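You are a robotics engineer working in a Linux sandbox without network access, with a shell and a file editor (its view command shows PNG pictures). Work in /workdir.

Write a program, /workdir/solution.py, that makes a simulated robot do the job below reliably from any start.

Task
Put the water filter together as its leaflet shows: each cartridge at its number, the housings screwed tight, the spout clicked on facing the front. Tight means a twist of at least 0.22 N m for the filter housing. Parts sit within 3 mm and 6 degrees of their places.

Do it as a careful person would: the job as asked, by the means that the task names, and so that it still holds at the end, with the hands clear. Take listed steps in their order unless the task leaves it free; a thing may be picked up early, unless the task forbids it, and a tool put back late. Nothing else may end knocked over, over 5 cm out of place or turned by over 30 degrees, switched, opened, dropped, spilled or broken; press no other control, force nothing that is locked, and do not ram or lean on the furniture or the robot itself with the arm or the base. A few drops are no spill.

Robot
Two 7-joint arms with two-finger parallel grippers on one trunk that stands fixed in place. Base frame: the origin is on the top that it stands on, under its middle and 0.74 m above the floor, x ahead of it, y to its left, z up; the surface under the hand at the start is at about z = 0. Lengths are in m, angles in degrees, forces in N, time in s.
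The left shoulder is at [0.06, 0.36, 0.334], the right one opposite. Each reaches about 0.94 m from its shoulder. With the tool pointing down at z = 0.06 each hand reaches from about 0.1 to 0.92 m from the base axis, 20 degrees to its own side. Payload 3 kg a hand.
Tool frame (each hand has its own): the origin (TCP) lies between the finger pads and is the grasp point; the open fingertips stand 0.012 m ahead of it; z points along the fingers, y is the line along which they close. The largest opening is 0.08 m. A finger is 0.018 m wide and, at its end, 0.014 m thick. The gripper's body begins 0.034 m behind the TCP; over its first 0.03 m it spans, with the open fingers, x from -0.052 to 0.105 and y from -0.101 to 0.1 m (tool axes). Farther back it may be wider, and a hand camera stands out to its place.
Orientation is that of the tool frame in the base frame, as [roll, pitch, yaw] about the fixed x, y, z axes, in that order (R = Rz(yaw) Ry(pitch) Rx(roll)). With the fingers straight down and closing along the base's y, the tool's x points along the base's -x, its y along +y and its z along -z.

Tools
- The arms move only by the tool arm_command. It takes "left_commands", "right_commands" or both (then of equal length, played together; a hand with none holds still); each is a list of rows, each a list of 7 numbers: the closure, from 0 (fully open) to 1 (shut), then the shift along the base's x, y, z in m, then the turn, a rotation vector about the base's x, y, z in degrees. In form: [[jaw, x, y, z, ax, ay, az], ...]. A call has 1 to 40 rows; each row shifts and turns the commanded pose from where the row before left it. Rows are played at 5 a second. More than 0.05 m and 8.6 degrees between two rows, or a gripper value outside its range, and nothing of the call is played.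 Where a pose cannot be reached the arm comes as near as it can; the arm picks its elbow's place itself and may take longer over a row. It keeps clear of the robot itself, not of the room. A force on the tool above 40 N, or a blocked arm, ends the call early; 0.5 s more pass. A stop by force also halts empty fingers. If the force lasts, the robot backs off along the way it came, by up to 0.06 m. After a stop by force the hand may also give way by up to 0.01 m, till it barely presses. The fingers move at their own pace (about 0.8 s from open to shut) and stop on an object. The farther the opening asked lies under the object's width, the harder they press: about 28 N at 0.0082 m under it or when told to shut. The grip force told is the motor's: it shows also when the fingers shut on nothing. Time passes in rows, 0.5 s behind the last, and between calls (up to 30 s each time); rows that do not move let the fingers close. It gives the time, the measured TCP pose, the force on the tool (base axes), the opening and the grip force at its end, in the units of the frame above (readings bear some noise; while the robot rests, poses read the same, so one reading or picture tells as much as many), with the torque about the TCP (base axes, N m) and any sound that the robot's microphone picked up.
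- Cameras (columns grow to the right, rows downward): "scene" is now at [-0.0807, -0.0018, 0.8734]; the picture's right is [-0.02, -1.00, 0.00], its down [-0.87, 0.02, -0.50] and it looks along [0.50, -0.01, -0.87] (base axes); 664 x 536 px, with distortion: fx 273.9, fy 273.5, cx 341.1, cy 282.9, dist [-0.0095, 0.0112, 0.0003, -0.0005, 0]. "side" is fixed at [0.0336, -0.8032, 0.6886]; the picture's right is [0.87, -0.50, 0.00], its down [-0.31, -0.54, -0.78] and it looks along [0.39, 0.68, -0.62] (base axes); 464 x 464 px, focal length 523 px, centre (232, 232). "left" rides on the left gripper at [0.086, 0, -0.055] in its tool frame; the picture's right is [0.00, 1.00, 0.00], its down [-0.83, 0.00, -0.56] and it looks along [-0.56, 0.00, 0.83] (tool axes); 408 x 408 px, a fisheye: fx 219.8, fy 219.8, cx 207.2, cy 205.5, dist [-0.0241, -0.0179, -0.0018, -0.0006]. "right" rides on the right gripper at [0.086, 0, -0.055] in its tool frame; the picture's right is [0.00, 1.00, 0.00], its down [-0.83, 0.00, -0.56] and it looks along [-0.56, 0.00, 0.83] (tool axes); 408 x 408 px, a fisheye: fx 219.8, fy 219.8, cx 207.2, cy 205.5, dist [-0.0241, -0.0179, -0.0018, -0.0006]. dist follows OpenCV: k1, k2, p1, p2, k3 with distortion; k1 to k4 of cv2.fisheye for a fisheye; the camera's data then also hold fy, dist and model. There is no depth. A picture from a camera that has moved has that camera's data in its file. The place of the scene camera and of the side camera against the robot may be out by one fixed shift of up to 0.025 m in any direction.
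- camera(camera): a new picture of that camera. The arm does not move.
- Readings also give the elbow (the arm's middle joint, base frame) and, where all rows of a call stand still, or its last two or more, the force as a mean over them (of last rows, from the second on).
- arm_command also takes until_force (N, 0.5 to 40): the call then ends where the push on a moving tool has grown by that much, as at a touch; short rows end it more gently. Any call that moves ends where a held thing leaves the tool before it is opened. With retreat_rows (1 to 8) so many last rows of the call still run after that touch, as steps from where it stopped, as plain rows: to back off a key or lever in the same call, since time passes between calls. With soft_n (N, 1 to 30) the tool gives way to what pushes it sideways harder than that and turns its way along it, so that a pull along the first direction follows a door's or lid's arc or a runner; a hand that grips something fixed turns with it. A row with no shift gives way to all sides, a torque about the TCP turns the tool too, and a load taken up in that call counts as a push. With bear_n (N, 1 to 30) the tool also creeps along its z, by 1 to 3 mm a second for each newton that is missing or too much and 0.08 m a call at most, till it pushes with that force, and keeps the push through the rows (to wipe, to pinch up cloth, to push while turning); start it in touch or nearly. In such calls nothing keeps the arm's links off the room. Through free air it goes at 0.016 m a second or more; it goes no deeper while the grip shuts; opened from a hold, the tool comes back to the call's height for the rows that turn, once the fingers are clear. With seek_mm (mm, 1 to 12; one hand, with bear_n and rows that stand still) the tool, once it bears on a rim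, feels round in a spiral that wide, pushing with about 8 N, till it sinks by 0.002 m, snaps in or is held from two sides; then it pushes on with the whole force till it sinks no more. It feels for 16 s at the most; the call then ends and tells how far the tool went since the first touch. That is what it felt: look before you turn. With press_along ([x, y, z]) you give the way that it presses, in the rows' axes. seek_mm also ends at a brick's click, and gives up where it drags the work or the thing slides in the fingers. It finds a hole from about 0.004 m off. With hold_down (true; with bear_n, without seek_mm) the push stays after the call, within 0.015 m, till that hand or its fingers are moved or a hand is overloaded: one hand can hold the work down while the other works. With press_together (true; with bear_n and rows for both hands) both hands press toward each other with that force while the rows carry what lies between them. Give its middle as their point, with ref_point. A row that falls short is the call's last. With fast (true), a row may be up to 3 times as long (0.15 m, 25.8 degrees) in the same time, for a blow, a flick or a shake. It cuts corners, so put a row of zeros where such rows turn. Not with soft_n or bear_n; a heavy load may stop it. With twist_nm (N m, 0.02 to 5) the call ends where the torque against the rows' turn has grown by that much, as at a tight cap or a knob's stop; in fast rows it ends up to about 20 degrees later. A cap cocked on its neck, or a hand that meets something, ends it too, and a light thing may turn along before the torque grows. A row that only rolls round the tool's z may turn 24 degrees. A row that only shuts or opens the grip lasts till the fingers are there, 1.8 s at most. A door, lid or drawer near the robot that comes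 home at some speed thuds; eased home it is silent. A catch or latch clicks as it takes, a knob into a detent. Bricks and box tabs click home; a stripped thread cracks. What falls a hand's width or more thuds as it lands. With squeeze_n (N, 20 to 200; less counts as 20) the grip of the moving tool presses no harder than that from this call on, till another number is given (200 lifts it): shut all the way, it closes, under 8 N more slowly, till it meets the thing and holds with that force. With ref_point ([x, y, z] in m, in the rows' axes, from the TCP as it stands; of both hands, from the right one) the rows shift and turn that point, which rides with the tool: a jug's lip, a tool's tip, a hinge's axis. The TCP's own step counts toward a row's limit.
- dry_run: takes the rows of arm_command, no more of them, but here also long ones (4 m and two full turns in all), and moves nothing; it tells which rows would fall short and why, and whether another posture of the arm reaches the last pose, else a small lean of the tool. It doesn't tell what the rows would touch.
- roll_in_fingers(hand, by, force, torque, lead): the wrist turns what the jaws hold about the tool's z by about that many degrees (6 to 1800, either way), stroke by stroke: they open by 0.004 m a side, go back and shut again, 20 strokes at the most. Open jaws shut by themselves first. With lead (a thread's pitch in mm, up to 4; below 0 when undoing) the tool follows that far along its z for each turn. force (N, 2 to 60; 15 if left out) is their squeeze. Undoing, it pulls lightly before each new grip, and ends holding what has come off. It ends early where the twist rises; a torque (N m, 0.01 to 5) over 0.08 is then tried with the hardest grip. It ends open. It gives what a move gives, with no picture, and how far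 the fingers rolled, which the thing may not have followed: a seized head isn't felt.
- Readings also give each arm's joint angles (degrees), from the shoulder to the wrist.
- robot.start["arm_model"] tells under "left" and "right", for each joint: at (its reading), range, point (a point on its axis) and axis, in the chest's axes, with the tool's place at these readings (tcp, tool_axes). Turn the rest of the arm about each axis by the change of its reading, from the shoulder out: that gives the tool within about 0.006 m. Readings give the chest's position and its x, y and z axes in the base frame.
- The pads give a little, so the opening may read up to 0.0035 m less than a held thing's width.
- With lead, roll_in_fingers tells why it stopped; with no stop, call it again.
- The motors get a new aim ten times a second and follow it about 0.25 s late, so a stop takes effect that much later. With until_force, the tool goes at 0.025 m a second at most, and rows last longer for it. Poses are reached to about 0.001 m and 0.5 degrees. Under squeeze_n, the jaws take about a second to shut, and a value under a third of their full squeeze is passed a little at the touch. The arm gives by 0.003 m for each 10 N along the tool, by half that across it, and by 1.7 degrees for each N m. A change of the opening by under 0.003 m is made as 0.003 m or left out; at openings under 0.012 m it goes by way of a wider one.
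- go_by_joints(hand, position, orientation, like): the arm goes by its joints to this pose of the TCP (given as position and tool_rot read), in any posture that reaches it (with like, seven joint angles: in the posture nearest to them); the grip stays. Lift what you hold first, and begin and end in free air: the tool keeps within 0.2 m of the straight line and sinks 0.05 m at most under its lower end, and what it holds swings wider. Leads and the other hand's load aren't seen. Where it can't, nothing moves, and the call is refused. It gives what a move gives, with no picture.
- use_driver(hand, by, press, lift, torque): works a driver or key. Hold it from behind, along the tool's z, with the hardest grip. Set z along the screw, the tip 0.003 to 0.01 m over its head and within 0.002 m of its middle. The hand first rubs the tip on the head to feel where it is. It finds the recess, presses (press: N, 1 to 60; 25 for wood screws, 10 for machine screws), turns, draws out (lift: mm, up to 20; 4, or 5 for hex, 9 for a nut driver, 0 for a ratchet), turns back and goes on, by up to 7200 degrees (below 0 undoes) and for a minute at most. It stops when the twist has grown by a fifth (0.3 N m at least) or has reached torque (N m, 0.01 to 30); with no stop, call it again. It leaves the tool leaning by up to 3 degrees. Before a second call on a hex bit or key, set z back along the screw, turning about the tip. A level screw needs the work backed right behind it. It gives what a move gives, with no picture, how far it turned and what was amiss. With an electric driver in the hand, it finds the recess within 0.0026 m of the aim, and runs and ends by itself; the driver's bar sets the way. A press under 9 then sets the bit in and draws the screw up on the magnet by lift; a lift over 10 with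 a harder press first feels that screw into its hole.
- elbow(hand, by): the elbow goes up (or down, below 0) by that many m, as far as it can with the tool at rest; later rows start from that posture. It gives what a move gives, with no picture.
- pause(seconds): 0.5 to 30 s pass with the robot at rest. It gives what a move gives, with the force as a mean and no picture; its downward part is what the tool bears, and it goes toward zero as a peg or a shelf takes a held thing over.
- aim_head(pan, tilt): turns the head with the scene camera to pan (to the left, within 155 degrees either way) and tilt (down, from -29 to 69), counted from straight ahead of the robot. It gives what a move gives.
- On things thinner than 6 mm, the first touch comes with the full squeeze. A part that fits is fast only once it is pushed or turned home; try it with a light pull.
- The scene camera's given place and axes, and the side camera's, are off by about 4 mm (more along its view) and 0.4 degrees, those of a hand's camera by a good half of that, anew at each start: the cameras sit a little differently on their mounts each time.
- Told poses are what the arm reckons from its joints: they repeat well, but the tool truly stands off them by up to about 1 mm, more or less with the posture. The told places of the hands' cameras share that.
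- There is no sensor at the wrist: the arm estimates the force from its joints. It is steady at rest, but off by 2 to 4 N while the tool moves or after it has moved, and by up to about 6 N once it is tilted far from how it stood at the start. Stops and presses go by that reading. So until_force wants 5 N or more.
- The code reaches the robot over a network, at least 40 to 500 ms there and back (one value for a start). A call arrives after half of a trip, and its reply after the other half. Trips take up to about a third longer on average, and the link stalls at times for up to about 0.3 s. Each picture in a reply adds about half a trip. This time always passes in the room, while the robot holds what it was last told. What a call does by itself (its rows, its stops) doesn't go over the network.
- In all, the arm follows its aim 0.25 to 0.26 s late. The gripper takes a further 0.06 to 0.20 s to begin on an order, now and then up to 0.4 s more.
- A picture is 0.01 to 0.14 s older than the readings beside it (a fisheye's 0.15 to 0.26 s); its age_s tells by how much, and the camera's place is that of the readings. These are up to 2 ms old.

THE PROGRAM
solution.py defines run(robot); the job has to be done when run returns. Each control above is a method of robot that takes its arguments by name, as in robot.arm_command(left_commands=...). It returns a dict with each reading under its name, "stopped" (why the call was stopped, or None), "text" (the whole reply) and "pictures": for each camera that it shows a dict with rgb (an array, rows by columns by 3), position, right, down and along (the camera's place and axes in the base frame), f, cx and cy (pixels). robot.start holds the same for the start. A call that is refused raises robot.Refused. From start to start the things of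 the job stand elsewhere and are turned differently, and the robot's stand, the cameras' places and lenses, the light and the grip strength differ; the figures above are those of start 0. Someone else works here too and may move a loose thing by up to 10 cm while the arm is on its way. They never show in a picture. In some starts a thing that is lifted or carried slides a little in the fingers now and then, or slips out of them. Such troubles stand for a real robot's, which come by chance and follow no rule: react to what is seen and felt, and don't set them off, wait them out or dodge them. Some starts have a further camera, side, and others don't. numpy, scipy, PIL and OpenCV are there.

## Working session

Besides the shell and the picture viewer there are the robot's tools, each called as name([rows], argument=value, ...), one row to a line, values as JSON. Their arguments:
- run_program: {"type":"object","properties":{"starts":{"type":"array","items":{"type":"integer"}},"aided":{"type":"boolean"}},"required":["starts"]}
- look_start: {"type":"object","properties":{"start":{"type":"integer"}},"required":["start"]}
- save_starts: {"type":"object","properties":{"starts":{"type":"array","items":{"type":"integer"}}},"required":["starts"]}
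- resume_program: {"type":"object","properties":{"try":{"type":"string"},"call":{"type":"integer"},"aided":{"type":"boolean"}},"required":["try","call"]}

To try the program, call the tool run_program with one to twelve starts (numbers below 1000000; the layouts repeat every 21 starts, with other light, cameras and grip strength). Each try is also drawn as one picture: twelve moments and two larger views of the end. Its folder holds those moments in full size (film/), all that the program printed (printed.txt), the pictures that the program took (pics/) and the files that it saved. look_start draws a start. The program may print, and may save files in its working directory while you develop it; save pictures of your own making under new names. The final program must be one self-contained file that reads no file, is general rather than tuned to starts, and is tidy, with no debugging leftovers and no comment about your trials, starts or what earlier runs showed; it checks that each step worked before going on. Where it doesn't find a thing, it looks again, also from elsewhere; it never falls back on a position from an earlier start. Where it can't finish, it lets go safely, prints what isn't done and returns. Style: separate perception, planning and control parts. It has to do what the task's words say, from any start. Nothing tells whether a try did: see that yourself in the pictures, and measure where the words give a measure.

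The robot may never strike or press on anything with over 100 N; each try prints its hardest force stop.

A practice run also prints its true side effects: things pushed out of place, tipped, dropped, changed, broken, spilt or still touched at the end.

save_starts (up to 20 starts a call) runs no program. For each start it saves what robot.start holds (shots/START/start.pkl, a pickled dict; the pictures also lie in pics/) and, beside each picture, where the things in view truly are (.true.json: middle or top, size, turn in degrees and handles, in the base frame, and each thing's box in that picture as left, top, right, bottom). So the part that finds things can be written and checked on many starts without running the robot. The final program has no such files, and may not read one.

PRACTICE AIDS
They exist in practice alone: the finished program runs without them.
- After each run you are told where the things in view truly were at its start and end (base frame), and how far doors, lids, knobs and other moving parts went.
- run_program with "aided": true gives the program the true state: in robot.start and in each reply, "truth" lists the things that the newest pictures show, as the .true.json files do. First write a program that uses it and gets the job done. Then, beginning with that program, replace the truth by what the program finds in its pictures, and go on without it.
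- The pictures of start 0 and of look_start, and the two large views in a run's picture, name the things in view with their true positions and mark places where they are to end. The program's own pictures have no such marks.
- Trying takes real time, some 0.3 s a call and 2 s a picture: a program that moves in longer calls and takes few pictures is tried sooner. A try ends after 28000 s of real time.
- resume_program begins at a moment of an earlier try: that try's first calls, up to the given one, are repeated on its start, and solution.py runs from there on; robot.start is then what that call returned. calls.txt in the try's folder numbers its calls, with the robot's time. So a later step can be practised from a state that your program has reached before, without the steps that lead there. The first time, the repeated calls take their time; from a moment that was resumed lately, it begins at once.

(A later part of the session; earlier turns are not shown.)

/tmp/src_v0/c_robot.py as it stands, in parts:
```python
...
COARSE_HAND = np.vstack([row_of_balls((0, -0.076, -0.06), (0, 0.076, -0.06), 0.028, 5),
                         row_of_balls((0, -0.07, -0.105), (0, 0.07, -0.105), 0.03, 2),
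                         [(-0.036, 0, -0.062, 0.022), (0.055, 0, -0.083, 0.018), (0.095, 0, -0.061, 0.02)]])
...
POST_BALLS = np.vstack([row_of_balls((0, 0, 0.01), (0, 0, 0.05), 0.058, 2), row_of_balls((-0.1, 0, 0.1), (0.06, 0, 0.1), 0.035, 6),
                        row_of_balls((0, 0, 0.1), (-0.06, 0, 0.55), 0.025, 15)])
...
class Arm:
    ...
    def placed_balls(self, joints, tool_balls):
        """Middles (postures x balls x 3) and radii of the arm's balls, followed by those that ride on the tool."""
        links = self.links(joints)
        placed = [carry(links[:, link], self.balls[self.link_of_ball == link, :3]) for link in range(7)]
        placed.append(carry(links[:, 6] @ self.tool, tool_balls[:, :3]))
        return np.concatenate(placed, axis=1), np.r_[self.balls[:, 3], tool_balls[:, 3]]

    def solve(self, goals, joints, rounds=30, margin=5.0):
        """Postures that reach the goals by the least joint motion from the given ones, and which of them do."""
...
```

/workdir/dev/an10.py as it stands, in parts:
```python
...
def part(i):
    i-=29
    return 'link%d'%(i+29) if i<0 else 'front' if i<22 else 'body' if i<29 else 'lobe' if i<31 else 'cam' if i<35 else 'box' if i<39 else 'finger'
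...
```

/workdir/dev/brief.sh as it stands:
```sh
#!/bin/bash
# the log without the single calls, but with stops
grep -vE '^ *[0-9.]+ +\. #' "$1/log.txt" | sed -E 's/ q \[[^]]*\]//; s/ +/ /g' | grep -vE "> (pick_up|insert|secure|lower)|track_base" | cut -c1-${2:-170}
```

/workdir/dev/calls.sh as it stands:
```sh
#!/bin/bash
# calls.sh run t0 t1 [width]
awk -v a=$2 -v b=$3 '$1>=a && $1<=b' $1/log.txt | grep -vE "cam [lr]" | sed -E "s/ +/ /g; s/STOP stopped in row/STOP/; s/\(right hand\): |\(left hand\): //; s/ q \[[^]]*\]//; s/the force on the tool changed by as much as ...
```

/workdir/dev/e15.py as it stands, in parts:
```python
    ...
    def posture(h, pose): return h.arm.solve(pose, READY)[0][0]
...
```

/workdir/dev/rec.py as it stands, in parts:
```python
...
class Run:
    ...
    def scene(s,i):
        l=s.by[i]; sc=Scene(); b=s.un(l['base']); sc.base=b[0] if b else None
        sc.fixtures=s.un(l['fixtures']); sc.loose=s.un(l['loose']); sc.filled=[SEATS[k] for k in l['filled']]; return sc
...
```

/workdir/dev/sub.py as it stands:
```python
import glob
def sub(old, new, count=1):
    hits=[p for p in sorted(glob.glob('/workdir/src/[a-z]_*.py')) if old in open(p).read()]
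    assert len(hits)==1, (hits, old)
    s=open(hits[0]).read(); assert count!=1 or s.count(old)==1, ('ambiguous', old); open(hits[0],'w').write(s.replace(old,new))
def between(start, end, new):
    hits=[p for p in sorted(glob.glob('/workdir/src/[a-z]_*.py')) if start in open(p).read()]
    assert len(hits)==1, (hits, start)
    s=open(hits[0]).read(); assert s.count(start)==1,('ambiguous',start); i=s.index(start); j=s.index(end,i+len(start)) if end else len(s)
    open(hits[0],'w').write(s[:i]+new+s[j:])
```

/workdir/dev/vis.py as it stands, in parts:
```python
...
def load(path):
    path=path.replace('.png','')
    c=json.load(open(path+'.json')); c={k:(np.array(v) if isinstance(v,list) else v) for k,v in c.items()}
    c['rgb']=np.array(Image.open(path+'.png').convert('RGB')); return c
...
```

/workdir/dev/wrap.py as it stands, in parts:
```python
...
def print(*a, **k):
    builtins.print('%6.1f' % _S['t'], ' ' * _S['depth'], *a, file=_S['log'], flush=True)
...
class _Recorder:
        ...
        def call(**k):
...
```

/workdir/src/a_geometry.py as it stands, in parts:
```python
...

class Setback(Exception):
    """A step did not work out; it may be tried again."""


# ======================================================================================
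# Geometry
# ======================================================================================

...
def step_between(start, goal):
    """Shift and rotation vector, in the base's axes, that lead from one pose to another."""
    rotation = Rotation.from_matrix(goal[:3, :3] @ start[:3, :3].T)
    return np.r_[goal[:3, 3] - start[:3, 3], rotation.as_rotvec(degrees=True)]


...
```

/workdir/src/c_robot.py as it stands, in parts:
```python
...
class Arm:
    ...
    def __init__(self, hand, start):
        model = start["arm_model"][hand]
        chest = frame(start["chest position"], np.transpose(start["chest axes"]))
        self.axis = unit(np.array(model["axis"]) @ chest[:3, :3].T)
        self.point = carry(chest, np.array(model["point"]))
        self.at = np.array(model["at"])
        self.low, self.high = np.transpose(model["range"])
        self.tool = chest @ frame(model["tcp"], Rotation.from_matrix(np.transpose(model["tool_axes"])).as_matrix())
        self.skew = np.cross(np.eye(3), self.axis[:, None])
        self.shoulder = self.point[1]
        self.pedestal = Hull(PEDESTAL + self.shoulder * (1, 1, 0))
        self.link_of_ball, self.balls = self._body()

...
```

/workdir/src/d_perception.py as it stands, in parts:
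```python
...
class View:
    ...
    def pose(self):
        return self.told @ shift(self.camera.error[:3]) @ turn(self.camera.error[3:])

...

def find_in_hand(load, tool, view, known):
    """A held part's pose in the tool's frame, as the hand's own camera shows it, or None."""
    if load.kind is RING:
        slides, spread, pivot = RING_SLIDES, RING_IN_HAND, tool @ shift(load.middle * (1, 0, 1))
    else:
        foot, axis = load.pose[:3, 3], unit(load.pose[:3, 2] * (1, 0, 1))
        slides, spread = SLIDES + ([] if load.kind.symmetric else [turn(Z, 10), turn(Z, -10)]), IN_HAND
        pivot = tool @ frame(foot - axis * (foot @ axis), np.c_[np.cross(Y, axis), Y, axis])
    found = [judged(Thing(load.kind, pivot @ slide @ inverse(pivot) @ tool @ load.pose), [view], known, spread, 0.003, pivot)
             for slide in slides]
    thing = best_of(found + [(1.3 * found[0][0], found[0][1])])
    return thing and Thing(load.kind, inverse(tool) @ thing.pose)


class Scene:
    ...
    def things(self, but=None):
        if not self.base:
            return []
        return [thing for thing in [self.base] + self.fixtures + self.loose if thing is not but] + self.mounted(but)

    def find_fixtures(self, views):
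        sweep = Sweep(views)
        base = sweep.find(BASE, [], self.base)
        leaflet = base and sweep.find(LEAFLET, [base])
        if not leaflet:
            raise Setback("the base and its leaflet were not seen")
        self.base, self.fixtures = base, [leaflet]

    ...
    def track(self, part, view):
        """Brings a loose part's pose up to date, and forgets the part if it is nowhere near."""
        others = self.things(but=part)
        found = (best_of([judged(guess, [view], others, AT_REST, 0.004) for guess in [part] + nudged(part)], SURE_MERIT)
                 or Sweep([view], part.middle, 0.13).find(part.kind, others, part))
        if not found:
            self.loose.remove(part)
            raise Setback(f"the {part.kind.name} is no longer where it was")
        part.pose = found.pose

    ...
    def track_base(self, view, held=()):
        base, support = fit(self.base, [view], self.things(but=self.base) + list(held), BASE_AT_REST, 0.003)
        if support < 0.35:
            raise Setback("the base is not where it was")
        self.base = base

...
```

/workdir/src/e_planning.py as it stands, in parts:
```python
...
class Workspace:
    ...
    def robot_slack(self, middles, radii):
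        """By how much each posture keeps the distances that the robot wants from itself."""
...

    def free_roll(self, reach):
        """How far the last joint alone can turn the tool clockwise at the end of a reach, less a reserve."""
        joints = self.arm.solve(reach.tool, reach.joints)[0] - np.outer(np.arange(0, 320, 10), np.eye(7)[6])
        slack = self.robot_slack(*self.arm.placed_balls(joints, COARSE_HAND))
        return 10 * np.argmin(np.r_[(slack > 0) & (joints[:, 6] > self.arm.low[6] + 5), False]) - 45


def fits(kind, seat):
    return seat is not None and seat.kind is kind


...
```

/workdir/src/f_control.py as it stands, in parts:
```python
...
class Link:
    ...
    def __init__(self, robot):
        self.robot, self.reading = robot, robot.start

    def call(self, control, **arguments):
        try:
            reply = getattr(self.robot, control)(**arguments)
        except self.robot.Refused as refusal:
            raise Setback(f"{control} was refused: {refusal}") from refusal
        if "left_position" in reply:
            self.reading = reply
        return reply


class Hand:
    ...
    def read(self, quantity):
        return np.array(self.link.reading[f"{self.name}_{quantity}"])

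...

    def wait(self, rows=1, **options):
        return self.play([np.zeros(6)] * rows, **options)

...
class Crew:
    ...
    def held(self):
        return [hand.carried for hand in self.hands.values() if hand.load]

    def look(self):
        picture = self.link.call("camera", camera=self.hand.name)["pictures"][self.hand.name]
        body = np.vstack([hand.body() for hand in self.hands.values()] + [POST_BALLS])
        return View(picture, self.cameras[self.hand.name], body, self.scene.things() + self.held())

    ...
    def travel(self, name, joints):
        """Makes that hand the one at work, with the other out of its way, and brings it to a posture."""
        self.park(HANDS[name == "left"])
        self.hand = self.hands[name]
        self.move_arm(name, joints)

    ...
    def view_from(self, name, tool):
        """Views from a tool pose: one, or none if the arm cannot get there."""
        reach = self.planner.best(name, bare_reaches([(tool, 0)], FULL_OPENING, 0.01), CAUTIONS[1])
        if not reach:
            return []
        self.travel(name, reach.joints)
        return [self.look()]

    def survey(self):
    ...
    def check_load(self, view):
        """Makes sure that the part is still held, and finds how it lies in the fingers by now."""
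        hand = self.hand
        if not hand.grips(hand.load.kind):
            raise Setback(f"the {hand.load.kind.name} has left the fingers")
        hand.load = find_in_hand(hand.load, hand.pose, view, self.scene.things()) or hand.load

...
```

```bash
cd /workdir && python - <<'E'
exec(open('/workdir/dev/sub.py').read())
sub('''class Setback(Exception):
    """A step did not work out; it may be tried again."""
''','''class Setback(Exception):
    """A step did not work out; it may be tried again."""


class Lost(Setback):
    """Something is not where it was believed to be, so the table has to be looked over again."""
''')
sub('def find_in_hand(load, tool, view, known):','def find_in_hand(load, tool, view):')
sub('''@ tool @ load.pose), [view], known, spread, 0.003, pivot)''','''@ tool @ load.pose), [view], [], spread, 0.003, pivot)''')
sub('find_in_hand(hand.load, hand.pose, view, self.scene.things())','find_in_hand(hand.load, hand.pose, view)')
sub('''raise Setback(f"the {part.kind.name} is no longer where it was")''','''raise Lost(f"the {part.kind.name} is no longer where it was")''')
sub('''raise Setback("the base is not where it was")''','''raise Lost("the base is not where it was")''')
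sub('''raise Setback("the base and its leaflet were not seen")''','''raise Lost("the base and its leaflet were not seen")''')
sub('''        self.skew = np.cross(np.eye(3), self.axis[:, None])
''','''        self.roll_sense = np.sign(self.axis[6] @ self.tool[:3, 2])
        self.skew = np.cross(np.eye(3), self.axis[:, None])
''')
between('    def free_roll(','def fits(','''    def free_roll(self, reach):
        """How far the last joint alone can turn the tool clockwise at the end of a reach, less a reserve."""
        arm = self.arm
        joints = arm.solve(reach.tool, reach.joints)[0] + np.outer(np.arange(0, 320, 10), arm.roll_sense * np.eye(7)[6])
        slack = self.robot_slack(*arm.placed_balls(joints, COARSE_HAND))
        in_range = (joints[:, 6] > arm.low[6] + 5) & (joints[:, 6] < arm.high[6] - 5)
        return 10 * np.argmin(np.r_[(slack > 0) & in_range, False]) - 45


''')
sub('''        self.robot, self.reading = robot, robot.start
''','''        self.robot, self.reading, self.sounds = robot, robot.start, ""
''')
sub('''            self.reading = reply
        return reply
''','''            self.reading = reply
            self.sounds += reply.get("heard") or ""
        return reply
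''')
sub('''    def wait(self, rows=1, **options):''','''    def rolled_since(self, pose, joints):
        """How far the tool has turned about its own z since it had that pose and posture."""
        by_wrist = self.arm.roll_sense * (self.joints[6] - joints[6])
        return by_wrist + (step_between(pose, self.pose)[3:] @ pose[:3, 2] - by_wrist + 180) % 360 - 180

    def wait(self, rows=1, **options):''')
sub('''    def look(self):
        picture = self.link.call("camera", camera=self.hand.name)["pictures"][self.hand.name]
        body = np.vstack([hand.body() for hand in self.hands.values()] + [POST_BALLS])
''','''    def look(self, ignored=()):
        picture = self.link.call("camera", camera=self.hand.name)["pictures"][self.hand.name]
        body = np.vstack([hand.body() for hand in self.hands.values()] + [POST_BALLS, *map(load_balls, ignored)])
''')
sub('''        self.travel(name, reach.joints)
        return [self.look()]
''','''        self.travel(name, reach.joints)
        return [self.look(ignored=self.held())]
''')
sub('''            raise Setback(f"the {hand.load.kind.name} has left the fingers")''','''            raise Lost(f"the {hand.load.kind.name} has left the fingers")''')
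E
grep -n "heard" runs/024_start*/log.txt | cut -c1-60,200-400 | head; python - <<'E'
import pickle
rec,_=pickle.load(open('/workdir/runs/024_start0/record.pkl','rb'))
for i,(n,k,r) in enumerate(rec):
    if isinstance(r,dict) and r.get('heard'): print(i,n,repr(r['heard']), r['text'][-600:])
E
dev/calls.sh runs/024_start0 880 1010 170 | sed -n 1,70p
```

```text
runs/024_start0/log.txt:772: 937.5     . #585 arm r 5 x [0.  Mz 0.16 gap 21.1 27.8 STOP stopped in row 5 (right hand): it sank and bears again, or is held from two sides; the commanded pose is now t {'the right tool went since the first touch': [-0.0003, 0.0024
runs/024_start1/log.txt:123: 140.7    . #81 go_ l   -> [370.ded pose is now the measured one {'heard': 'thud'}
runs/024_start1/log.txt:339: 348.2    . #220 go_ l   -> [408mmanded pose is now the measured one {'heard': 'thud'}
585 arm_command 'snap' -1.19, 6.1]
right_moment: [0.07, -0.21, 0.16]
right_finger_gap: 0.0211
right_grip_force: 27.8
right_joint angles: [6.2, 9.8, 2.4, 150.2, 40.2, 54.4, 20.3]
right_elbow: [0.194, -0.3419, 0.6309]
right joints allow a turn about the tool's z of: [100.0, -230.0]
the right tool went since the first touch: [-0.0003, 0.0024, -0.0144]
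chest position: [-0.0001, 0.0001, 0.3339]
chest axes: [[1.0, 0.0, 0.0], [0.0, 1.0, 0.0], [0.0, 0.0, 1.0]]
head pan, tilt: [-1.3, 60.3]
heard: snap
stopped in row 5 (right hand): it sank and bears again, or is held from two sides; the commanded pose is now the measured one
 881.3 . #550 arm l 1 x [0] -> [369. -168.6 134.6] [180. -0.1 -45.8] F [0.8 0. -0.2] Mz 0.15 gap 62.9 0.1 
 884.4 . #551 arm l 12 x [0. 0. 2.4 -0.3 0.3 233.] -> [368.4 -167.8 137.5] [-180. 0.1 -171.8] F [0.4 0.7 0.6] Mz 0.03 gap 62.9 0.0 
 885.6 . #552 arm l 3 x [-0.4 0.3 -0.4 -0. 0.1 17.4] -> [367.7 -167.6 136.9] [-180. 0.1 -154.7] F [0.9 1.1 0.2] Mz 0.08 gap 62.9 0.1 
 886.5 . #553 arm l 1 x [0.2 0.1 0.1 -0. 0.1 3.8] -> [368.1 -167.3 136.6] [179.9 0.1 -151.] F [0.4 0.5 1.3] Mz 0.04 gap 62.9 0.1 
 887.5 . #554 arm l 1 x [-0.1 -0.1 0.3 -0.1 0. 0.8] -> [367.9 -167.5 137.6] [-180. 0.1 -150.3] F [1.2 0.4 1.5] Mz -0.1 gap 62.9 0.0 
 889.4 . #555 arm l 1 x [0] {squeeze_n: 40} -> [368. -167.4 137.4] [-180. 0.1 -150.3] F [0.2 -0.1 1.3] Mz -0.05 gap 51.2 28.3 
 891.5 . #556 arm l 18 x [0. 0. -2.1 0.4 0.2 -255.] {twist_nm: 0.4} -> [368.9 -168.2 136.6] [-180. 0. 137.2] F [2.8 -4. 1.3] Mz 0.14 gap 51.0 27.6 STOP 6 the torque grew 
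 892.6 . #557 arm l 9 x [0. 0. 0. -0. -0. -16.] {twist_nm: 0.4} -> [368.5 -168. 136.7] [-180. 0.1 136.8] F [1.3 1. 0.5] Mz -0.24 gap 51.0 28.1 STOP 3 the torque grew by t
 893.6 . #558 arm l 9 x [0. 0. 0. 0. -0. -16.] {twist_nm: 0.4} -> [368.6 -168.1 136.7] [180. 0. 136.6] F [-0.8 -1.1 1.4] Mz 0.08 gap 51.2 27.5 STOP 2 the torque grew by t
 894.7 . #559 arm l 1 x [0] -> [368.7 -168.1 136.6] [179.9 0. 136.8] F [0.2 0.3 0.8] Mz 0.02 gap 63.1 0.1 
 896.0 . #560 arm l 3 x [-0.1 -0.1 70] -> [368.1 -167.8 206.9] [179.9 0.1 136.8] F [-0.4 0.3 0.2] Mz -0.16 gap 63.1 0.1 
 897.7 . #562 arm l 1 x [0] -> [368.2 -167.8 206.6] [179.9 0. 136.8] F [-0.5 0.4 0.2] Mz -0.15 gap 0.0 22.7 
 899.5 . #563 arm l 6 x [-0.3 0.3 -27.6 -0.1 0.1 -1.8] {until_force: 9} -> [368.4 -168. 179.1] [179.9 -0.1 135.3] F [0. -0.2 1.6] Mz 0.12 gap 0.0 22.0 
 902.9 . #564 arm l 13 x [0. 0. -25. 0] {until_force: 7} -> [368.6 -167.9 159.3] [179.9 -0.1 135.3] F [-1.1 -0.1 1.8] Mz 0.11 gap 0.0 21.7 STOP 13 force
 904.1 . #565 arm l 3 x [0. -0.2 70] -> [368.3 -167.7 229.4] [180. -0.1 135.3] F [0.8 -0.4 1.] Mz -0.05 gap 0.0 22.1 
 904.1 = gauge 0.3 (0.1s)
 904.1 > complete spout
 904.1 = next_pick <right [525.2 -70. 50.8] tilt 40 yaw -81 cost 519> (1.1s)
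 904.1 > pick_up <right [525.2 -70. 50.8] tilt 40 yaw -81 cost 519>
 906.6 . #566 arm r 1 x [0] -> [459.8 -419.9 360.2] [-179.9 -22. 179.9] F [-2. 0.3 -0.9] Mz 0.08 gap 38.1 0.1 
 908.7 . #567 go_ l -> [459.7 421.5 360.5] [-179.7 -22. 179.8] F [-0.1 1. 1.5] Mz 0.06 gap 0.0 21.9 
 910.4 . #568 go_ r -> [509.2 -328.6 313.7] [165.4 -29.8 144.2] F [-3.2 -1. -0.1] Mz -0.11 gap 38.1 0.1 
 911.9 . #569 go_ r -> [545.8 -193.7 200.4] [-180. -39.9 99.4] F [-2.3 -0.1 0.2] Mz -0.1 gap 38.1 0.1 
 911.9 = track spout at [506.8 -52.4 31.5] lean 0.0 yaw -39.8 | err [0.8 0.6 0.5] tt 0 yaw -36.0 (0.1s)
 915.6 . #572 arm r 12 x [-16.8 89. -109.6 0.1 0. -4.2] -> [528.9 -105.1 91.8] [-179.8 -40. 95.4] F [-2.3 -1.2 -0.4] Mz -0.08 gap 38.1 0.0 
 915.6 = track spout at [505.4 -52.4 31.5] lean 0.0 yaw -35.6 | err [-0.6 0.6 0.5] tt 0 yaw -36.0 (0.1s)
 918.9 . #574 arm r 11 x [-3. 35.3 -41. 0. -0.2 3.9] {until_force: 9} -> [526.4 -69.8 51.1] [-179.9 -40. 99.2] F [-2.1 -1.2 -0.3] Mz -0.05 gap 38.1 0.0 
 920.1 . #575 arm r 1 x [0] {squeeze_n: 40} -> [526.3 -70. 51.] [-179.9 -40. 99.2] F [-2.2 -1.5 -0.3] Mz -0.05 gap 21.1 28.2 
 923.4 . #576 arm r 13 x [20.7 -124.1 150] -> [546.9 -194. 200.4] [-179.9 -40. 99.1] F [-1.8 0.1 -2.5] Mz -0.14 gap 21.1 27.8 
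 923.4 = check_load in tool [-9. 0.2 19.4] [37.2 -0.5] spout at [526.1 -174.4 179.5] lean 0.6 yaw -35.0 | err [-1.9 -1.4 -0.5] tt 1 yaw -42.0 (0.1s)
 923.4 = next_place <right [371.9 -236.6 90.1] tilt 40 yaw -46 cost 64> True (0.0s)
 923.4 > insert spout <right [371.9 -236.6 90.1] tilt 40 yaw -46 cost 64>
 925.3 . #578 go_ r -> [371.9 -236.7 222.6] [-179.3 -40.4 133.6] F [-1.5 0.4 -1.2] Mz 0.04 gap 21.1 27.8 
 925.3 = check_load in tool [-9.2 0. 19.8] [37.2 -0.3] spout at [343.2 -232.5 201.6] lean 0.3 yaw -0.4 | err [-0.8 -2.5 -1.4] tt 1 yaw -7.0 (0.1s)
 925.3 = track_base base at [367.7 -93.3 30.] lean 0.0 yaw -0.4 | err [-0.3 -0.3 -0.] tt 0 yaw 0.0 (0.1s)
 928.4 . #581 arm r 9 x [-1. -0.5 -98.1 0.2 -0.2 0.] -> [371.2 -237.2 124.5] [-179.3 -40.4 133.6] F [-2.9 -1.4 0.4] Mz -0.09 gap 21.1 28.4 
 928.4 = check_load in tool [-9.3 -0.3 19.7] [37.2 -0.1] spout at [342.5 -233.2 103.6] lean 0.4 yaw -0.6 | err [-0.5 -2.2 -0.4] tt 1 yaw -7.0 (0.1s)
 928.4 = track_base base at [367.7 -93.5 30.] lean 0.0 yaw -0.4 | err [-0.3 -0.5 -0.] tt 0 yaw 0.0 (0.1s)
 930.4 . #583 arm r 4 x [-0.4 0. -16. 0.3 -0.2 0.2] -> [370.9 -237.3 108.4] [179.8 -40.4 134.2] F [-1.7 -0.4 0.1] Mz 0.11 gap 21.1 28.1 
 930.4 > lower spout
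 932.1 . #584 arm r 8 x [0. 0. -15.9 0] {until_force: 9} -> [371.2 -237.6 102.8] [179.8 -40.4 134.2] F [-2. 0. 0.6] Mz 0.1 gap 21.1 27.9 STOP 5 force
 937.5 . #585 arm r 5 x [0] {bear_n: 12, seek_mm: 4, press_along: [0, 0, -1]} -> [370.8 -235.3 88.3] [-179.9 -40.9 134.4] F [-2.6 0.1 0.9] Mz 0.16 gap 21.1 27.8 STOP 5 it
 938.3 . #586 arm r 1 x [0. 0. -0.8 0] {until_force: 9} -> [370.8 -235.3 88.3] [-179.9 -40.9 134.3] F [-3.3 0.3 4.4] Mz 0.15 gap 21.1 28.1 
 940.0 . #587 arm r 5 x [0. 0. -9.8 0] {until_force: 23} -> [371.3 -235.8 84.5] [-179.9 -41.3 134.2] F [-9.7 0.1 25.] Mz -0.06 gap 21.1 27.6 
 941.9 . #588 arm r 1 x [0] -> [371.3 -235.8 84.4] [-179.9 -41.2 134.2] F [-2.3 -0.1 0.7] Mz 0.05 gap 37.9 0.2 
 943.6 . #589 arm r 5 x [47.5 -48.6 77.6 0] -> [418.4 -284.5 154.8] [-179.9 -41.2 134.2] F [-2.8 -0.1 0.1] Mz -0.04 gap 37.9 0.1 
 943.6 > secure spout
 945.8 . #590 go_ r -> [366.7 -233. 161.3] [180. 0.1 -134.9] F [0. -0.3 0.4] Mz 0.08 gap 37.9 0.0 
 947.2 . #592 arm r 1 x [0] -> [366.5 -232.8 161.3] [-179.8 0.1 -134.8] F [-0.9 -1.1 -0.1] Mz 0.04 gap 0.0 21.7 
 949.3 . #593 arm r 7 x [0.1 -0.5 -30.3 0.1 0.2 -0.2] {until_force: 9} -> [366.6 -233.8 130.7] [-179.9 -0.1 -135.4] F [-1. 0.3 0.1] Mz 0.17 gap 0.0 22.0 
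 952.3 . #594 arm r 12 x [0. 0. -23. 0] {until_force: 7} -> [366.7 -233.7 112.6] [-179.9 0. -135.3] F [-1.1 -0.1 1.4] Mz -0.01 gap 0.0 22.1 STOP 12 force
 954.5 . #595 arm r 16 x [0. 0. -30] {until_force: 38} -> [366.4 -233.8 112.8] [180. -0.2 -135.3] F [-1.9 1.1 -0.1] Mz -0.01 gap 0.7 0.0 STOP 8 the force on the tool pass
 955.8 . #596 arm r 3 x [0.2 0.2 70] -> [366.3 -233.5 182.6] [-179.9 -0.1 -135.3] F [-1.8 0.6 -1.4] Mz 0.01 gap 0.0 0.1 
 955.8 = gauge -0.2 (0.2s)
 955.8 = track_base base at [367.7 -93.1 30.] lean 0.0 yaw -0.3 | err [-0.3 -0.1 -0.] tt 0 yaw 0.0 (0.1s)
 955.8 = inspect off [-0.4 0.2 1.] spout at [342.1 -230.3 70.4] lean 1.0 yaw -5.6 | err [-0.9 -0.3 1.4] tt 0 yaw -5.0 (0.3s)
 955.8 spout: the part does not go home
 955.8 > recover 
 955.8 = next_pick <right [368.2 -234.6 89.3] tilt 25 yaw -51 cost 497> (1.3s)
 955.8 > pick_up <right [368.2 -234.6 89.3] tilt 25 yaw -51 cost 497>
 959.0 . #598 arm r 1 x [0] -> [366.3 -233.5 182.1] [-179.9 -0.1 -135.3] F [-1.9 0.2 -1.6] Mz 0.0 gap 38.1 0.0 
 961.4 . #599 go_ r -> [412.1 -288.5 239.8] [-179.9 -24.9 129.2] F [-2.1 0.6 -0.8] Mz -0.15 gap 38.1 0.0 
 961.4 = track spout at [343. -230.2 69.3] lean 0.0 yaw -4.1 | err [-0. -0.2 0.3] tt 0 yaw -5.0 (0.2s)
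 964.9 . #602 arm r 11 x [-31.1 40.8 -110.5 0.1 -0. 1.7] -> [381.5 -247.7 129.4] [-179.9 -25.1 131.] F [-1.9 -0.1 0.5] Mz -0.02 gap 38.1 0.0 
 964.9 = track spout at [342.1 -229.8 69.3] lean 0.0 yaw -4.7 | err [-0.9 0.2 0.3] tt 0 yaw -5.0 (0.1s)
 967.8 . #604 arm r 9 x [-13.6 14.3 -40.1 -0. -0.1 -0.7] {until_force: 9} -> [368.5 -233.5 89.3] [-179.9 -25.1 130.5] F [-1.5 -0.5 1.2] Mz 0.04 gap 38.1 0.1 
 969.0 . #605 arm r 1 x [0] {squeeze_n: 40} -> [368.5 -233.7 88.9] [-180. -24.9 131.3] F [-2.2 -0.4 0.4] Mz 0.49 gap 21.9 27.9 
 971.0 . #606 arm r 11 x [44.4 -54.1 150] -> [397.2 -269.2 187.7] [180. -24.9 130.3] F [-2.3 0. -1.] Mz -0.11 gap 0.0 21.5 STOP 8 the held thing left the tool
 971.0 spout: the right hand was stopped: stopped in row 8 the held thing left the tool
 971.0 > recover 
```

```bash
cd /workdir && dev/calls.sh runs/024_start1 128 215 230 | grep -v "^ *[a-z]" | sed -n 1,45p; python - <<'E'
import pickle
rec,_=pickle.load(open('/workdir/runs/024_start1/record.pkl','rb'))
print([k for k in rec[81][2]]); print(rec[81][2]['stopped'])
E
```

```text
 128.1 . #72 arm l 10 x [0.3 -0.1 -109.9 -0.2 0.1 0.1] -> [400.3 333.5 71.] [180. -0.1 90.] F [0.2 0.5 2.9] Mz -0.13 gap 14.0 0.1 
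 128.1 = track ring at [377.3 332.9 20.5] lean 0.0 | err [0.3 -0.1 -0.5] tt 0 (0.1s)
 130.3 . #74 arm l 6 x [0.5 -0.6 -33.5 -0.1 0] -> [401. 333. 36.8] [179.9 0.4 90.] F [0. -0.4 3.2] Mz 0.18 gap 14.0 0.1 
 131.1 . #75 arm l 1 x [-0.1 -0.1 0.6 0.3 0.1 -0.] -> [401.1 333. 37.7] [180. -0.1 90.] F [-0.4 -1.2 2.4] Mz 0.07 gap 14.0 0.2 
 133.8 . #76 arm l 13 x [0. 0. -12. 0] {until_force: 5} -> [401.3 332.8 30.4] [180. -0.1 90.] F [0.4 0.1 3.7] Mz 0.01 gap 14.0 0.0 STOP 11 force
 134.6 . #77 arm l 1 x [-0.4 0.1 0.6 -0.1 0] -> [400.5 332.3 31.4] [180. -0.1 90.] F [0.7 0. 3.9] Mz 0.02 gap 14.0 0.1 
 136.3 . #78 arm l 1 x [0] {squeeze_n: 20} -> [400.6 332.4 31.] [180. -0.1 90.] F [0.9 0.4 3.7] Mz 0.04 gap 5.1 20.3 
 138.8 . #79 arm l 10 x [-0. -0. 150] -> [400.4 333.1 181.4] [-179.6 0. 90.1] F [0.7 0.2 1.] Mz -0.15 gap 5.1 19.7 
 138.8 = check_load in tool [0. -23.5 10.5] [-0.4 0.9] ring at [376.8 333.1 171.] lean 1.3 | err [-0.2 0.1 0.] tt 0 (0.1s)
 138.8 = next_place <left [342.8 115. 77.4] tilt -1 yaw -105 cost 178> True (0.1s)
 138.8 > insert ring 2 <left [342.8 115. 77.4] tilt -1 yaw -105 cost 178>
 140.7 . #81 go_ l -> [370.1 162. 184.6] [179. -0.7 78.5] F [0.1 0.3 2.5] Mz -0.09 gap 0.0 25.4 STOP stopped the held thing left the tool
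 140.7 ring 2: the left arm was stopped: stopped the held thing left the tool
 140.7 > recover 
 140.7 > survey 
 143.0 . #82 go_ l -> [460.3 420.3 360.4] [-179.9 -22.1 -179.9] F [-0.6 -0.2 0.9] Mz 0.07 gap 0.0 25.6 
 144.7 . #83 go_ r -> [359.9 -419.3 369.8] [-179.8 -4.9 154.9] F [1. -0.4 -0.1] Mz 0.06 gap 45.9 0.1 
 146.6 . #85 go_ r -> [460.7 -419.1 359.4] [179.9 -21.9 180.] F [2.1 -0.2 -0.8] Mz -0.01 gap 45.9 0.0 
 148.2 . #86 go_ l -> [359.7 420.5 369.6] [180. -5. -154.7] F [-0.5 -0.9 1.6] Mz -0.12 gap 0.0 25.7 
 150.2 . #88 go_ l -> [359.8 129.2 369.8] [-180. -4.9 -155.] F [0.4 0.5 2.1] Mz 0.07 gap 0.0 25.4 
 152.3 . #90 go_ l -> [460.1 420.8 360.3] [-179.7 -22. 179.9] F [0.3 1.6 2.2] Mz 0.13 gap 0.0 25.8 
 155.2 . #91 go_ r -> [360.4 -130. 369.7] [-179.9 -5.1 155.2] F [1.3 -0.8 -1.] Mz 0.1 gap 45.9 0.0 
 155.2 = find_parts 
 155.2 = next_pick <left [322.3 350.2 35.2] tilt 24 yaw -45 cost 501> (2.6s)
 155.2 > pick_up <left [322.3 350.2 35.2] tilt 24 yaw -45 cost 501>
 170.1 . #93 arm l 1 x [0] -> [460.3 420.2 360.4] [-179.9 -21.9 180.] F [0.2 1.2 2.] Mz 0.11 gap 14.0 0.1 
 172.9 . #94 go_ r -> [460.2 -419.4 360.6] [-179.7 -22.1 179.6] F [2.8 -0.9 -0.6] Mz -0.04 gap 45.9 0.0 
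 174.6 . #95 go_ l -> [369.8 302.5 184.3] [179.8 -23.9 135.1] F [0.3 -1.1 1.4] Mz 0.07 gap 14.0 0.1 
 174.6 = track ring at [305.5 332.7 20.5] lean 0.0 | err [-0.5 -1.3 -0.5] tt 0 (0.1s)
 177.6 . #98 arm l 10 x [-35.4 34.6 -109.1 -0.1 0.2 -0.] -> [334.8 338.1 75.9] [-179.7 -24.1 135.1] F [-0.3 -0.3 1.8] Mz 0.12 gap 14.0 0.2 
 177.6 = track ring at [305.7 332.6 20.5] lean 0.0 | err [-0.3 -1.4 -0.5] tt 0 (0.1s)
 179.9 . #100 arm l 7 x [-12.9 11.5 -33.7 0.1 -0.3 -0.2] -> [322.1 349.3 42.1] [180. -24. 134.9] F [0.3 -0.4 2.7] Mz 0.13 gap 14.0 0.1 
 183.1 . #101 arm l 13 x [0. 0. -12. 0] {until_force: 5} -> [322.2 349.4 32.9] [180. -24. 134.9] F [-0.5 -0.3 2.] Mz 0.07 gap 14.0 0.5 STOP 13 force
 183.9 . #102 arm l 1 x [-0.2 0.1 0.6 -0. 0. 0.1] -> [321.4 349.2 33.9] [180. -24. 134.9] F [-0.1 0.3 1.] Mz 0.08 gap 14.0 0.0 
 185.1 . #103 arm l 1 x [0] {squeeze_n: 20} -> [321.5 349.3 33.5] [180. -24. 134.9] F [0. -0.1 1.3] Mz 0.1 gap 3.8 32.8 
 187.9 . #104 arm l 11 x [47.2 -47.2 150] -> [369.1 301.4 182.9] [180. -24. 134.8] F [-0.6 -0.9 1.2] Mz -0.05 gap 4.1 19.9 
 187.9 = check_load in tool [-4. -23.5 11.] [22. 2.2] ring at [351.9 285.4 171.2] lean 2.7 | err [-0.1 -0.6 0.2] tt 2 (0.1s)
 187.9 = next_place <left [336.8 137.1 79.1] tilt 23 yaw -45 cost 163> True (0.1s)
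 187.9 > insert ring 2 <left [336.8 137.1 79.1] tilt 23 yaw -45 cost 163>
 190.2 . #106 go_ l -> [336.6 138.1 184.9] [177.7 -22.6 134.9] F [0.5 -1.2 2.6] Mz -0.01 gap 4.1 20.5 
 190.2 = check_load in tool [-4.4 -23.5 10.9] [21.5 2.4] ring at [319.9 122.2 172.3] lean 0.7 | err [-0.1 0.2 0.3] tt 2 (0.1s)
 190.2 = track_base base at [319.3 106.1 30.] lean 0.0 yaw -0.5 | err [-0.7 -0.9 0.] tt 0 yaw 0.0 (0.0s)
 193.5 . #109 arm l 8 x [-0.6 -0.9 -89.7 -0.2 -0.6 0.] -> [336.1 136.6 95.6] [177.5 -22.1 135.] F [0.7 0.1 1.1] Mz 0.11 gap 4.1 20.3 
 193.5 = check_load in tool [-3.7 -23.5 10.8] [23.6 2.6] ring at [319.1 121. 83.2] lean 2.3 | err [0.1 0. 1.2] tt 3 (0.1s)
 193.5 = track_base base at [319.5 106. 30.] lean 0.0 yaw -0.5 | err [-0.5 -1. 0.] tt 0 yaw 0.0 (0.0s)
['stopped', 'text', 'time_s', 'left_position', 'left_tool_rot', 'left_ft_force', 'left_moment', 'left_finger_gap', 'left_grip_force', 'left_joint angles', 'left_elbow', 'right_position', 'right_tool_rot', 'right_ft_force', 'right_moment', 'right_finger_gap', 'right_grip_force', 'right_joint angles', 'right_elbow', 'chest position', 'chest axes', 'head pan, tilt', 'heard', 'stopped (left hand)', 'truth', 'pictures']
stopped (left hand): the held thing left the tool; the commanded pose is now the measured one
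```

```bash
cd /workdir && dev/brief.sh runs/024_start1 150 | awk '$1>=140 && $1<=400 || $1 ~ /^[a-z]/' | sed -n 1,110p | grep -vE "^ ?(housing|cap|cartridge|spout|leaflet|rest) " | head -70; dev/calls.sh runs/024_start1 338 349 200
```

```text
 base at [319.6 106.8 30. ] lean 0.0 yaw -0.1 | err [-0.4 -0.2 0. ] true tilt 0 yaw 0.0
 ring at [377.3 333.6 20.5] lean 0.0 | err [ 0.3 -0.4 -0.5] true tilt 0
 ring at [449.5 333.3 20.5] lean 0.0 | err [ 0.5 0.3 -0.5] true tilt 0
 ring at [304.8 333.7 20.5] lean 0.0 | err [-0.2 -0.3 -0.5] true tilt 0
 140.7 ring 2: the left arm was stopped: stopped (left hand): the held thing left the tool; the commanded pose is now the measured one
 140.7 > recover 
 140.7 > survey 
 155.2 = find_parts 
 base at [319.9 106.3 30. ] lean 0.0 yaw 0.0 | err [-0.1 -0.7 0. ] true tilt 0 yaw 0.0
 ring at [306. 333.2 20.5] lean 0.0 | err [ 0. -0.8 -0.5] true tilt 0
 ring at [362.1 143.7 40.5] lean 0.0 | err [ 0.1 -1.3 -0.5] true tilt 0
 155.2 = next_pick <left [322.3 350.2 35.2] tilt 24 yaw -45 cost 501> (2.6s)
 174.6 = track ring at [305.5 332.7 20.5] lean 0.0 | err [-0.5 -1.3 -0.5] true tilt 0 (0.1s)
 177.6 = track ring at [305.7 332.6 20.5] lean 0.0 | err [-0.3 -1.4 -0.5] true tilt 0 (0.1s)
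 187.9 = check_load in tool [ -4. -23.5 11. ] [22. 2.2] ring at [351.9 285.4 171.2] lean 2.7 | err [-0.1 -0.6 0.2] true tilt 2 (0.1s)
 187.9 = next_place <left [336.8 137.1 79.1] tilt 23 yaw -45 cost 163> True (0.1s)
 190.2 = check_load in tool [ -4.4 -23.5 10.9] [21.5 2.4] ring at [319.9 122.2 172.3] lean 0.7 | err [-0.1 0.2 0.3] true tilt 2 (0.1s)
 193.5 = check_load in tool [ -3.7 -23.5 10.8] [23.6 2.6] ring at [319.1 121. 83.2] lean 2.3 | err [0.1 0. 1.2] true tilt 3 (0.1s)
 197.9 = inspect off [ 0.4 -0.5 3.4] ring at [319.9 120.4 43.9] lean 1.1 | err [-0.1 -0.6 0.9] true tilt 6 (0.2s)
 197.9 > complete ring 3
 197.9 = next_pick <left [376.7 162.3 53.1] tilt 12 yaw -45 cost 486> (2.0s)
 202.7 = track ring at [361.7 144.1 40.5] lean 0.0 | err [-0.3 -0.9 -0.5] true tilt 0 (0.1s)
 205.7 = track ring at [361. 143.6 40.5] lean 0.0 | err [-1. -1.4 -0.5] true tilt 0 (0.1s)
 218.1 = check_load in tool [ -0.3 -23.5 12.6] [14.8 -2.8] ring at [380.7 124.7 190.9] lean 3.9 | err [-0.3 -0.3 0.9] true tilt 1 (0.1s)
 218.1 = next_place <left [338. 45.9 77.6] tilt 15 yaw -46 cost 155> True (0.1s)
 219.5 = check_load in tool [ 0.4 -23.5 12.4] [15. -2.2] ring at [318.5 30.7 172.8] lean 0.7 | err [-0.5 -0.3 0.8] true tilt 3 (0.1s)
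 222.1 = check_load in tool [ -1.2 -23.5 12.5] [16.5 -2.5] ring at [318.5 31.4 82. ] lean 1.4 | err [-0.5 -1.6 0. ] true tilt 3 (0.1s)
 226.2 = inspect off [0.4 0.4 1.9] ring at [319.4 32. 42.4] lean 18.8 | err [-1.6 0. 1.4] true tilt 0 (0.2s)
 226.2 > smooth ring 3
 242.2 = inspect off [0.2 0. 1.5] ring at [320.6 32. 42. ] lean 1.2 | err [-0.4 -0. 1. ] true tilt 0 (0.2s)
 242.2 > complete cartridge 1
 242.2 = next_pick <left [485.9 474. 81.9] tilt 15 yaw -15 cost 196> (1.6s)
 248.2 = track cartridge 1 at [482.1 475. 47.5] lean 0.0 | err [ 0.1 -1. -0.5] true tilt 0 (0.1s)
 251.2 = track cartridge 1 at [482.9 475.9 47.5] lean 0.0 | err [ 0.9 -0.1 -0.5] true tilt 0 (0.1s)
 259.1 = check_load in tool [-7.1 -0. 32.5] [14.9 0.1] cartridge 1 at [521.3 465.8 198.6] lean 0.1 | err [ 0.3 -0.2 0.6] true tilt 0 (0.1s)
 259.1 = next_place <left [322.9 210.8 118.7] tilt 15 yaw -45 cost 70> True (0.1s)
 261.1 = check_load in tool [-5.4 -0.5 31.5] [15.1 0.3] cartridge 1 at [320.5 212.5 219. ] lean 0.5 | err [-1.5 0.5 2. ] true tilt 0 (0.1s)
 263.7 = check_load in tool [-5.8 -0.4 31.6] [15. 0.3] cartridge 1 at [318.6 211.4 127.1] lean 0.3 | err [-0.4 0.4 2.1] true tilt 0 (0.1s)
 287.9 = gauge 0.2 (0.1s)
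 287.9 > complete cartridge 2
 287.9 = next_pick <left [224.7 411.5 81.4] tilt 38 yaw 30 cost 335> (1.9s)
 294.0 = track cartridge 2 at [222.7 410.6 47.5] lean 0.0 | err [ 1.7 1.6 -0.5] true tilt 0 (0.1s)
 297.4 = track cartridge 2 at [222.2 409.2 47.5] lean 0.0 | err [ 1.2 0.2 -0.5] true tilt 0 (0.1s)
 305.1 = check_load in tool [-20.3 -0.6 29.5] [35.4 0.5] cartridge 2 at [324.7 467.5 196.6] lean 0.3 | err [ 1.7 -0.5 -1.4] true tilt 0 (0.1s)
 305.1 = next_place <left [321.6 120.3 121.2] tilt 38 yaw -15 cost 63> True (0.1s)
 307.9 = check_load in tool [-21. -0.5 30.3] [34.7 0.5] cartridge 2 at [319.6 121.8 216.4] lean 1.0 | err [ 0.6 -1.2 -2.6] true tilt 0 (0.1s)
 311.2 = check_load in tool [-20.2 -0.8 29.8] [34.7 0.4] cartridge 2 at [319.1 119.6 128.1] lean 0.4 | err [ 0.1 -1.4 -1.9] true tilt 1 (0.1s)
 331.5 = gauge 0.4 (0.1s)
 331.5 > complete cartridge 3
 331.5 = next_pick <left [330.7 419.8 81.9] tilt 15 yaw 0 cost 226> (1.8s)
 336.6 = track cartridge 3 at [329.2 418.1 47.5] lean 0.0 | err [ 1.2 -0.9 -0.5] true tilt 0 (0.1s)
 339.5 = track cartridge 3 at [329.2 418.3 47.5] lean 0.0 | err [ 1.2 -0.7 -0.5] true tilt 0 (0.1s)
 346.4 = check_load in tool [-10.5 -0.5 35.2] [14.2 0.1] cartridge 3 at [370.8 418.3 195.4] lean 0.6 | err [ 2.8 -0.7 -2.6] true tilt 0 (0.1s)
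 346.4 = next_place <left [319.3 31.9 122.2] tilt 14 yaw -75 cost 70> True (0.1s)
 348.2 cartridge 3: the left arm was stopped: stopped (left hand): the held thing left the tool; the commanded pose is now the measured one
 348.2 > recover 
 348.2 > survey 
 361.4 = find_parts 
 base at [318. 107.5 30. ] lean 0.0 yaw 0.0
 361.4 = next_pick <left [405.8 531.6 19.4] tilt 28 yaw 79 cost 383> (1.2s)
 378.0 = track cartridge 3 at [400.3 503.9 16.8] lean 90.0 | err [ 1.3 1.9 -0.2] true tilt 90 (0.1s)
 381.9 = track cartridge 3 at [399.9 501.6 16.8] lean 90.0 | err [ 0.9 -0.4 -0.2] true tilt 90 (0.1s)
 388.5 = check_load in tool [24.7 -0.4 17.4] [-50.7 0.2] cartridge 3 at [414.4 579.9 165.6] lean 89.9 | err [ 0.4 0.9 -1.4] true tilt 90 (0.1s)
 388.5 = next_place <left [321.2 30.4 115.5] tilt -62 yaw 150 cost 192> True (0.0s)
 394.7 = check_load in tool [25.3 -0.8 17.4] [-50.8 0. ] cartridge 3 at [318. 33. 217.2] lean 0.3 | err [-1. 1. 0.2] true tilt 0 (0.1s)
 397.2 = check_load in tool [25.3 -1. 17.5] [-50.8 -0.2] cartridge 3 at [319.6 31.7 127.3] lean 0.2 | err [-1.4 0.7 0.3] true tilt 0 (0.1s)
 base at [318.6 106. 30. ] lean 0.0 yaw 0.4 | err [-0.4 0. 0. ] true tilt 0 yaw 0.0
 339.5 . #214 arm l 10 x [-30.2 -2.4 -110. -0.1 -0.1 -0.1] -> [340.9 417.6 122.1] [180. -15.1 -179.9] F [0.1 -0.3 3.] Mz 0.04 gap 51.8 0.0 
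 339.5 = track cartridge 3 at [329.2 418.3 47.5] lean 0.0 | err [1.2 -0.7 -0.5] tt 0 (0.1s)
 342.1 . #216 arm l 9 x [-11. 0.7 -40.2 0. -0.1 -0.1] {until_force: 9} -> [330.2 418.4 82.] [180. -15.1 -179.9] F [0.3 0.2 1.5] Mz -0.08 gap 51.8 0.0 
 343.8 . #217 arm l 1 x [0] {squeeze_n: 40} -> [330. 418.4 81.7] [-180. -15.1 179.7] F [0.1 0.5 1.4] Mz -0.02 gap 33.2 32.8 
 346.4 . #218 arm l 10 x [40.2 0. 150] -> [369.8 418.8 232.1] [-180. -15. 179.7] F [0.3 0. 0.3] Mz -0.17 gap 33.2 33.0 
 346.4 = check_load in tool [-10.5 -0.5 35.2] [14.2 0.1] cartridge 3 at [370.8 418.3 195.4] lean 0.6 | err [2.8 -0.7 -2.6] tt 0 (0.1s)
 346.4 = next_place <left [319.3 31.9 122.2] tilt 14 yaw -75 cost 70> True (0.1s)
 346.4 > insert cartridge 3 <left [319.3 31.9 122.2] tilt 14 yaw -75 cost 70>
 348.2 . #220 go_ l -> [408. 278.8 244.8] [177.7 -14.3 152.1] F [-0.2 -6.4 1.8] Mz -0.16 gap 0.0 26.1 STOP stopped the held thing left the tool
 348.2 cartridge 3: the left arm was stopped: stopped the held thing left the tool
 348.2 > recover 
 348.2 > survey 
```

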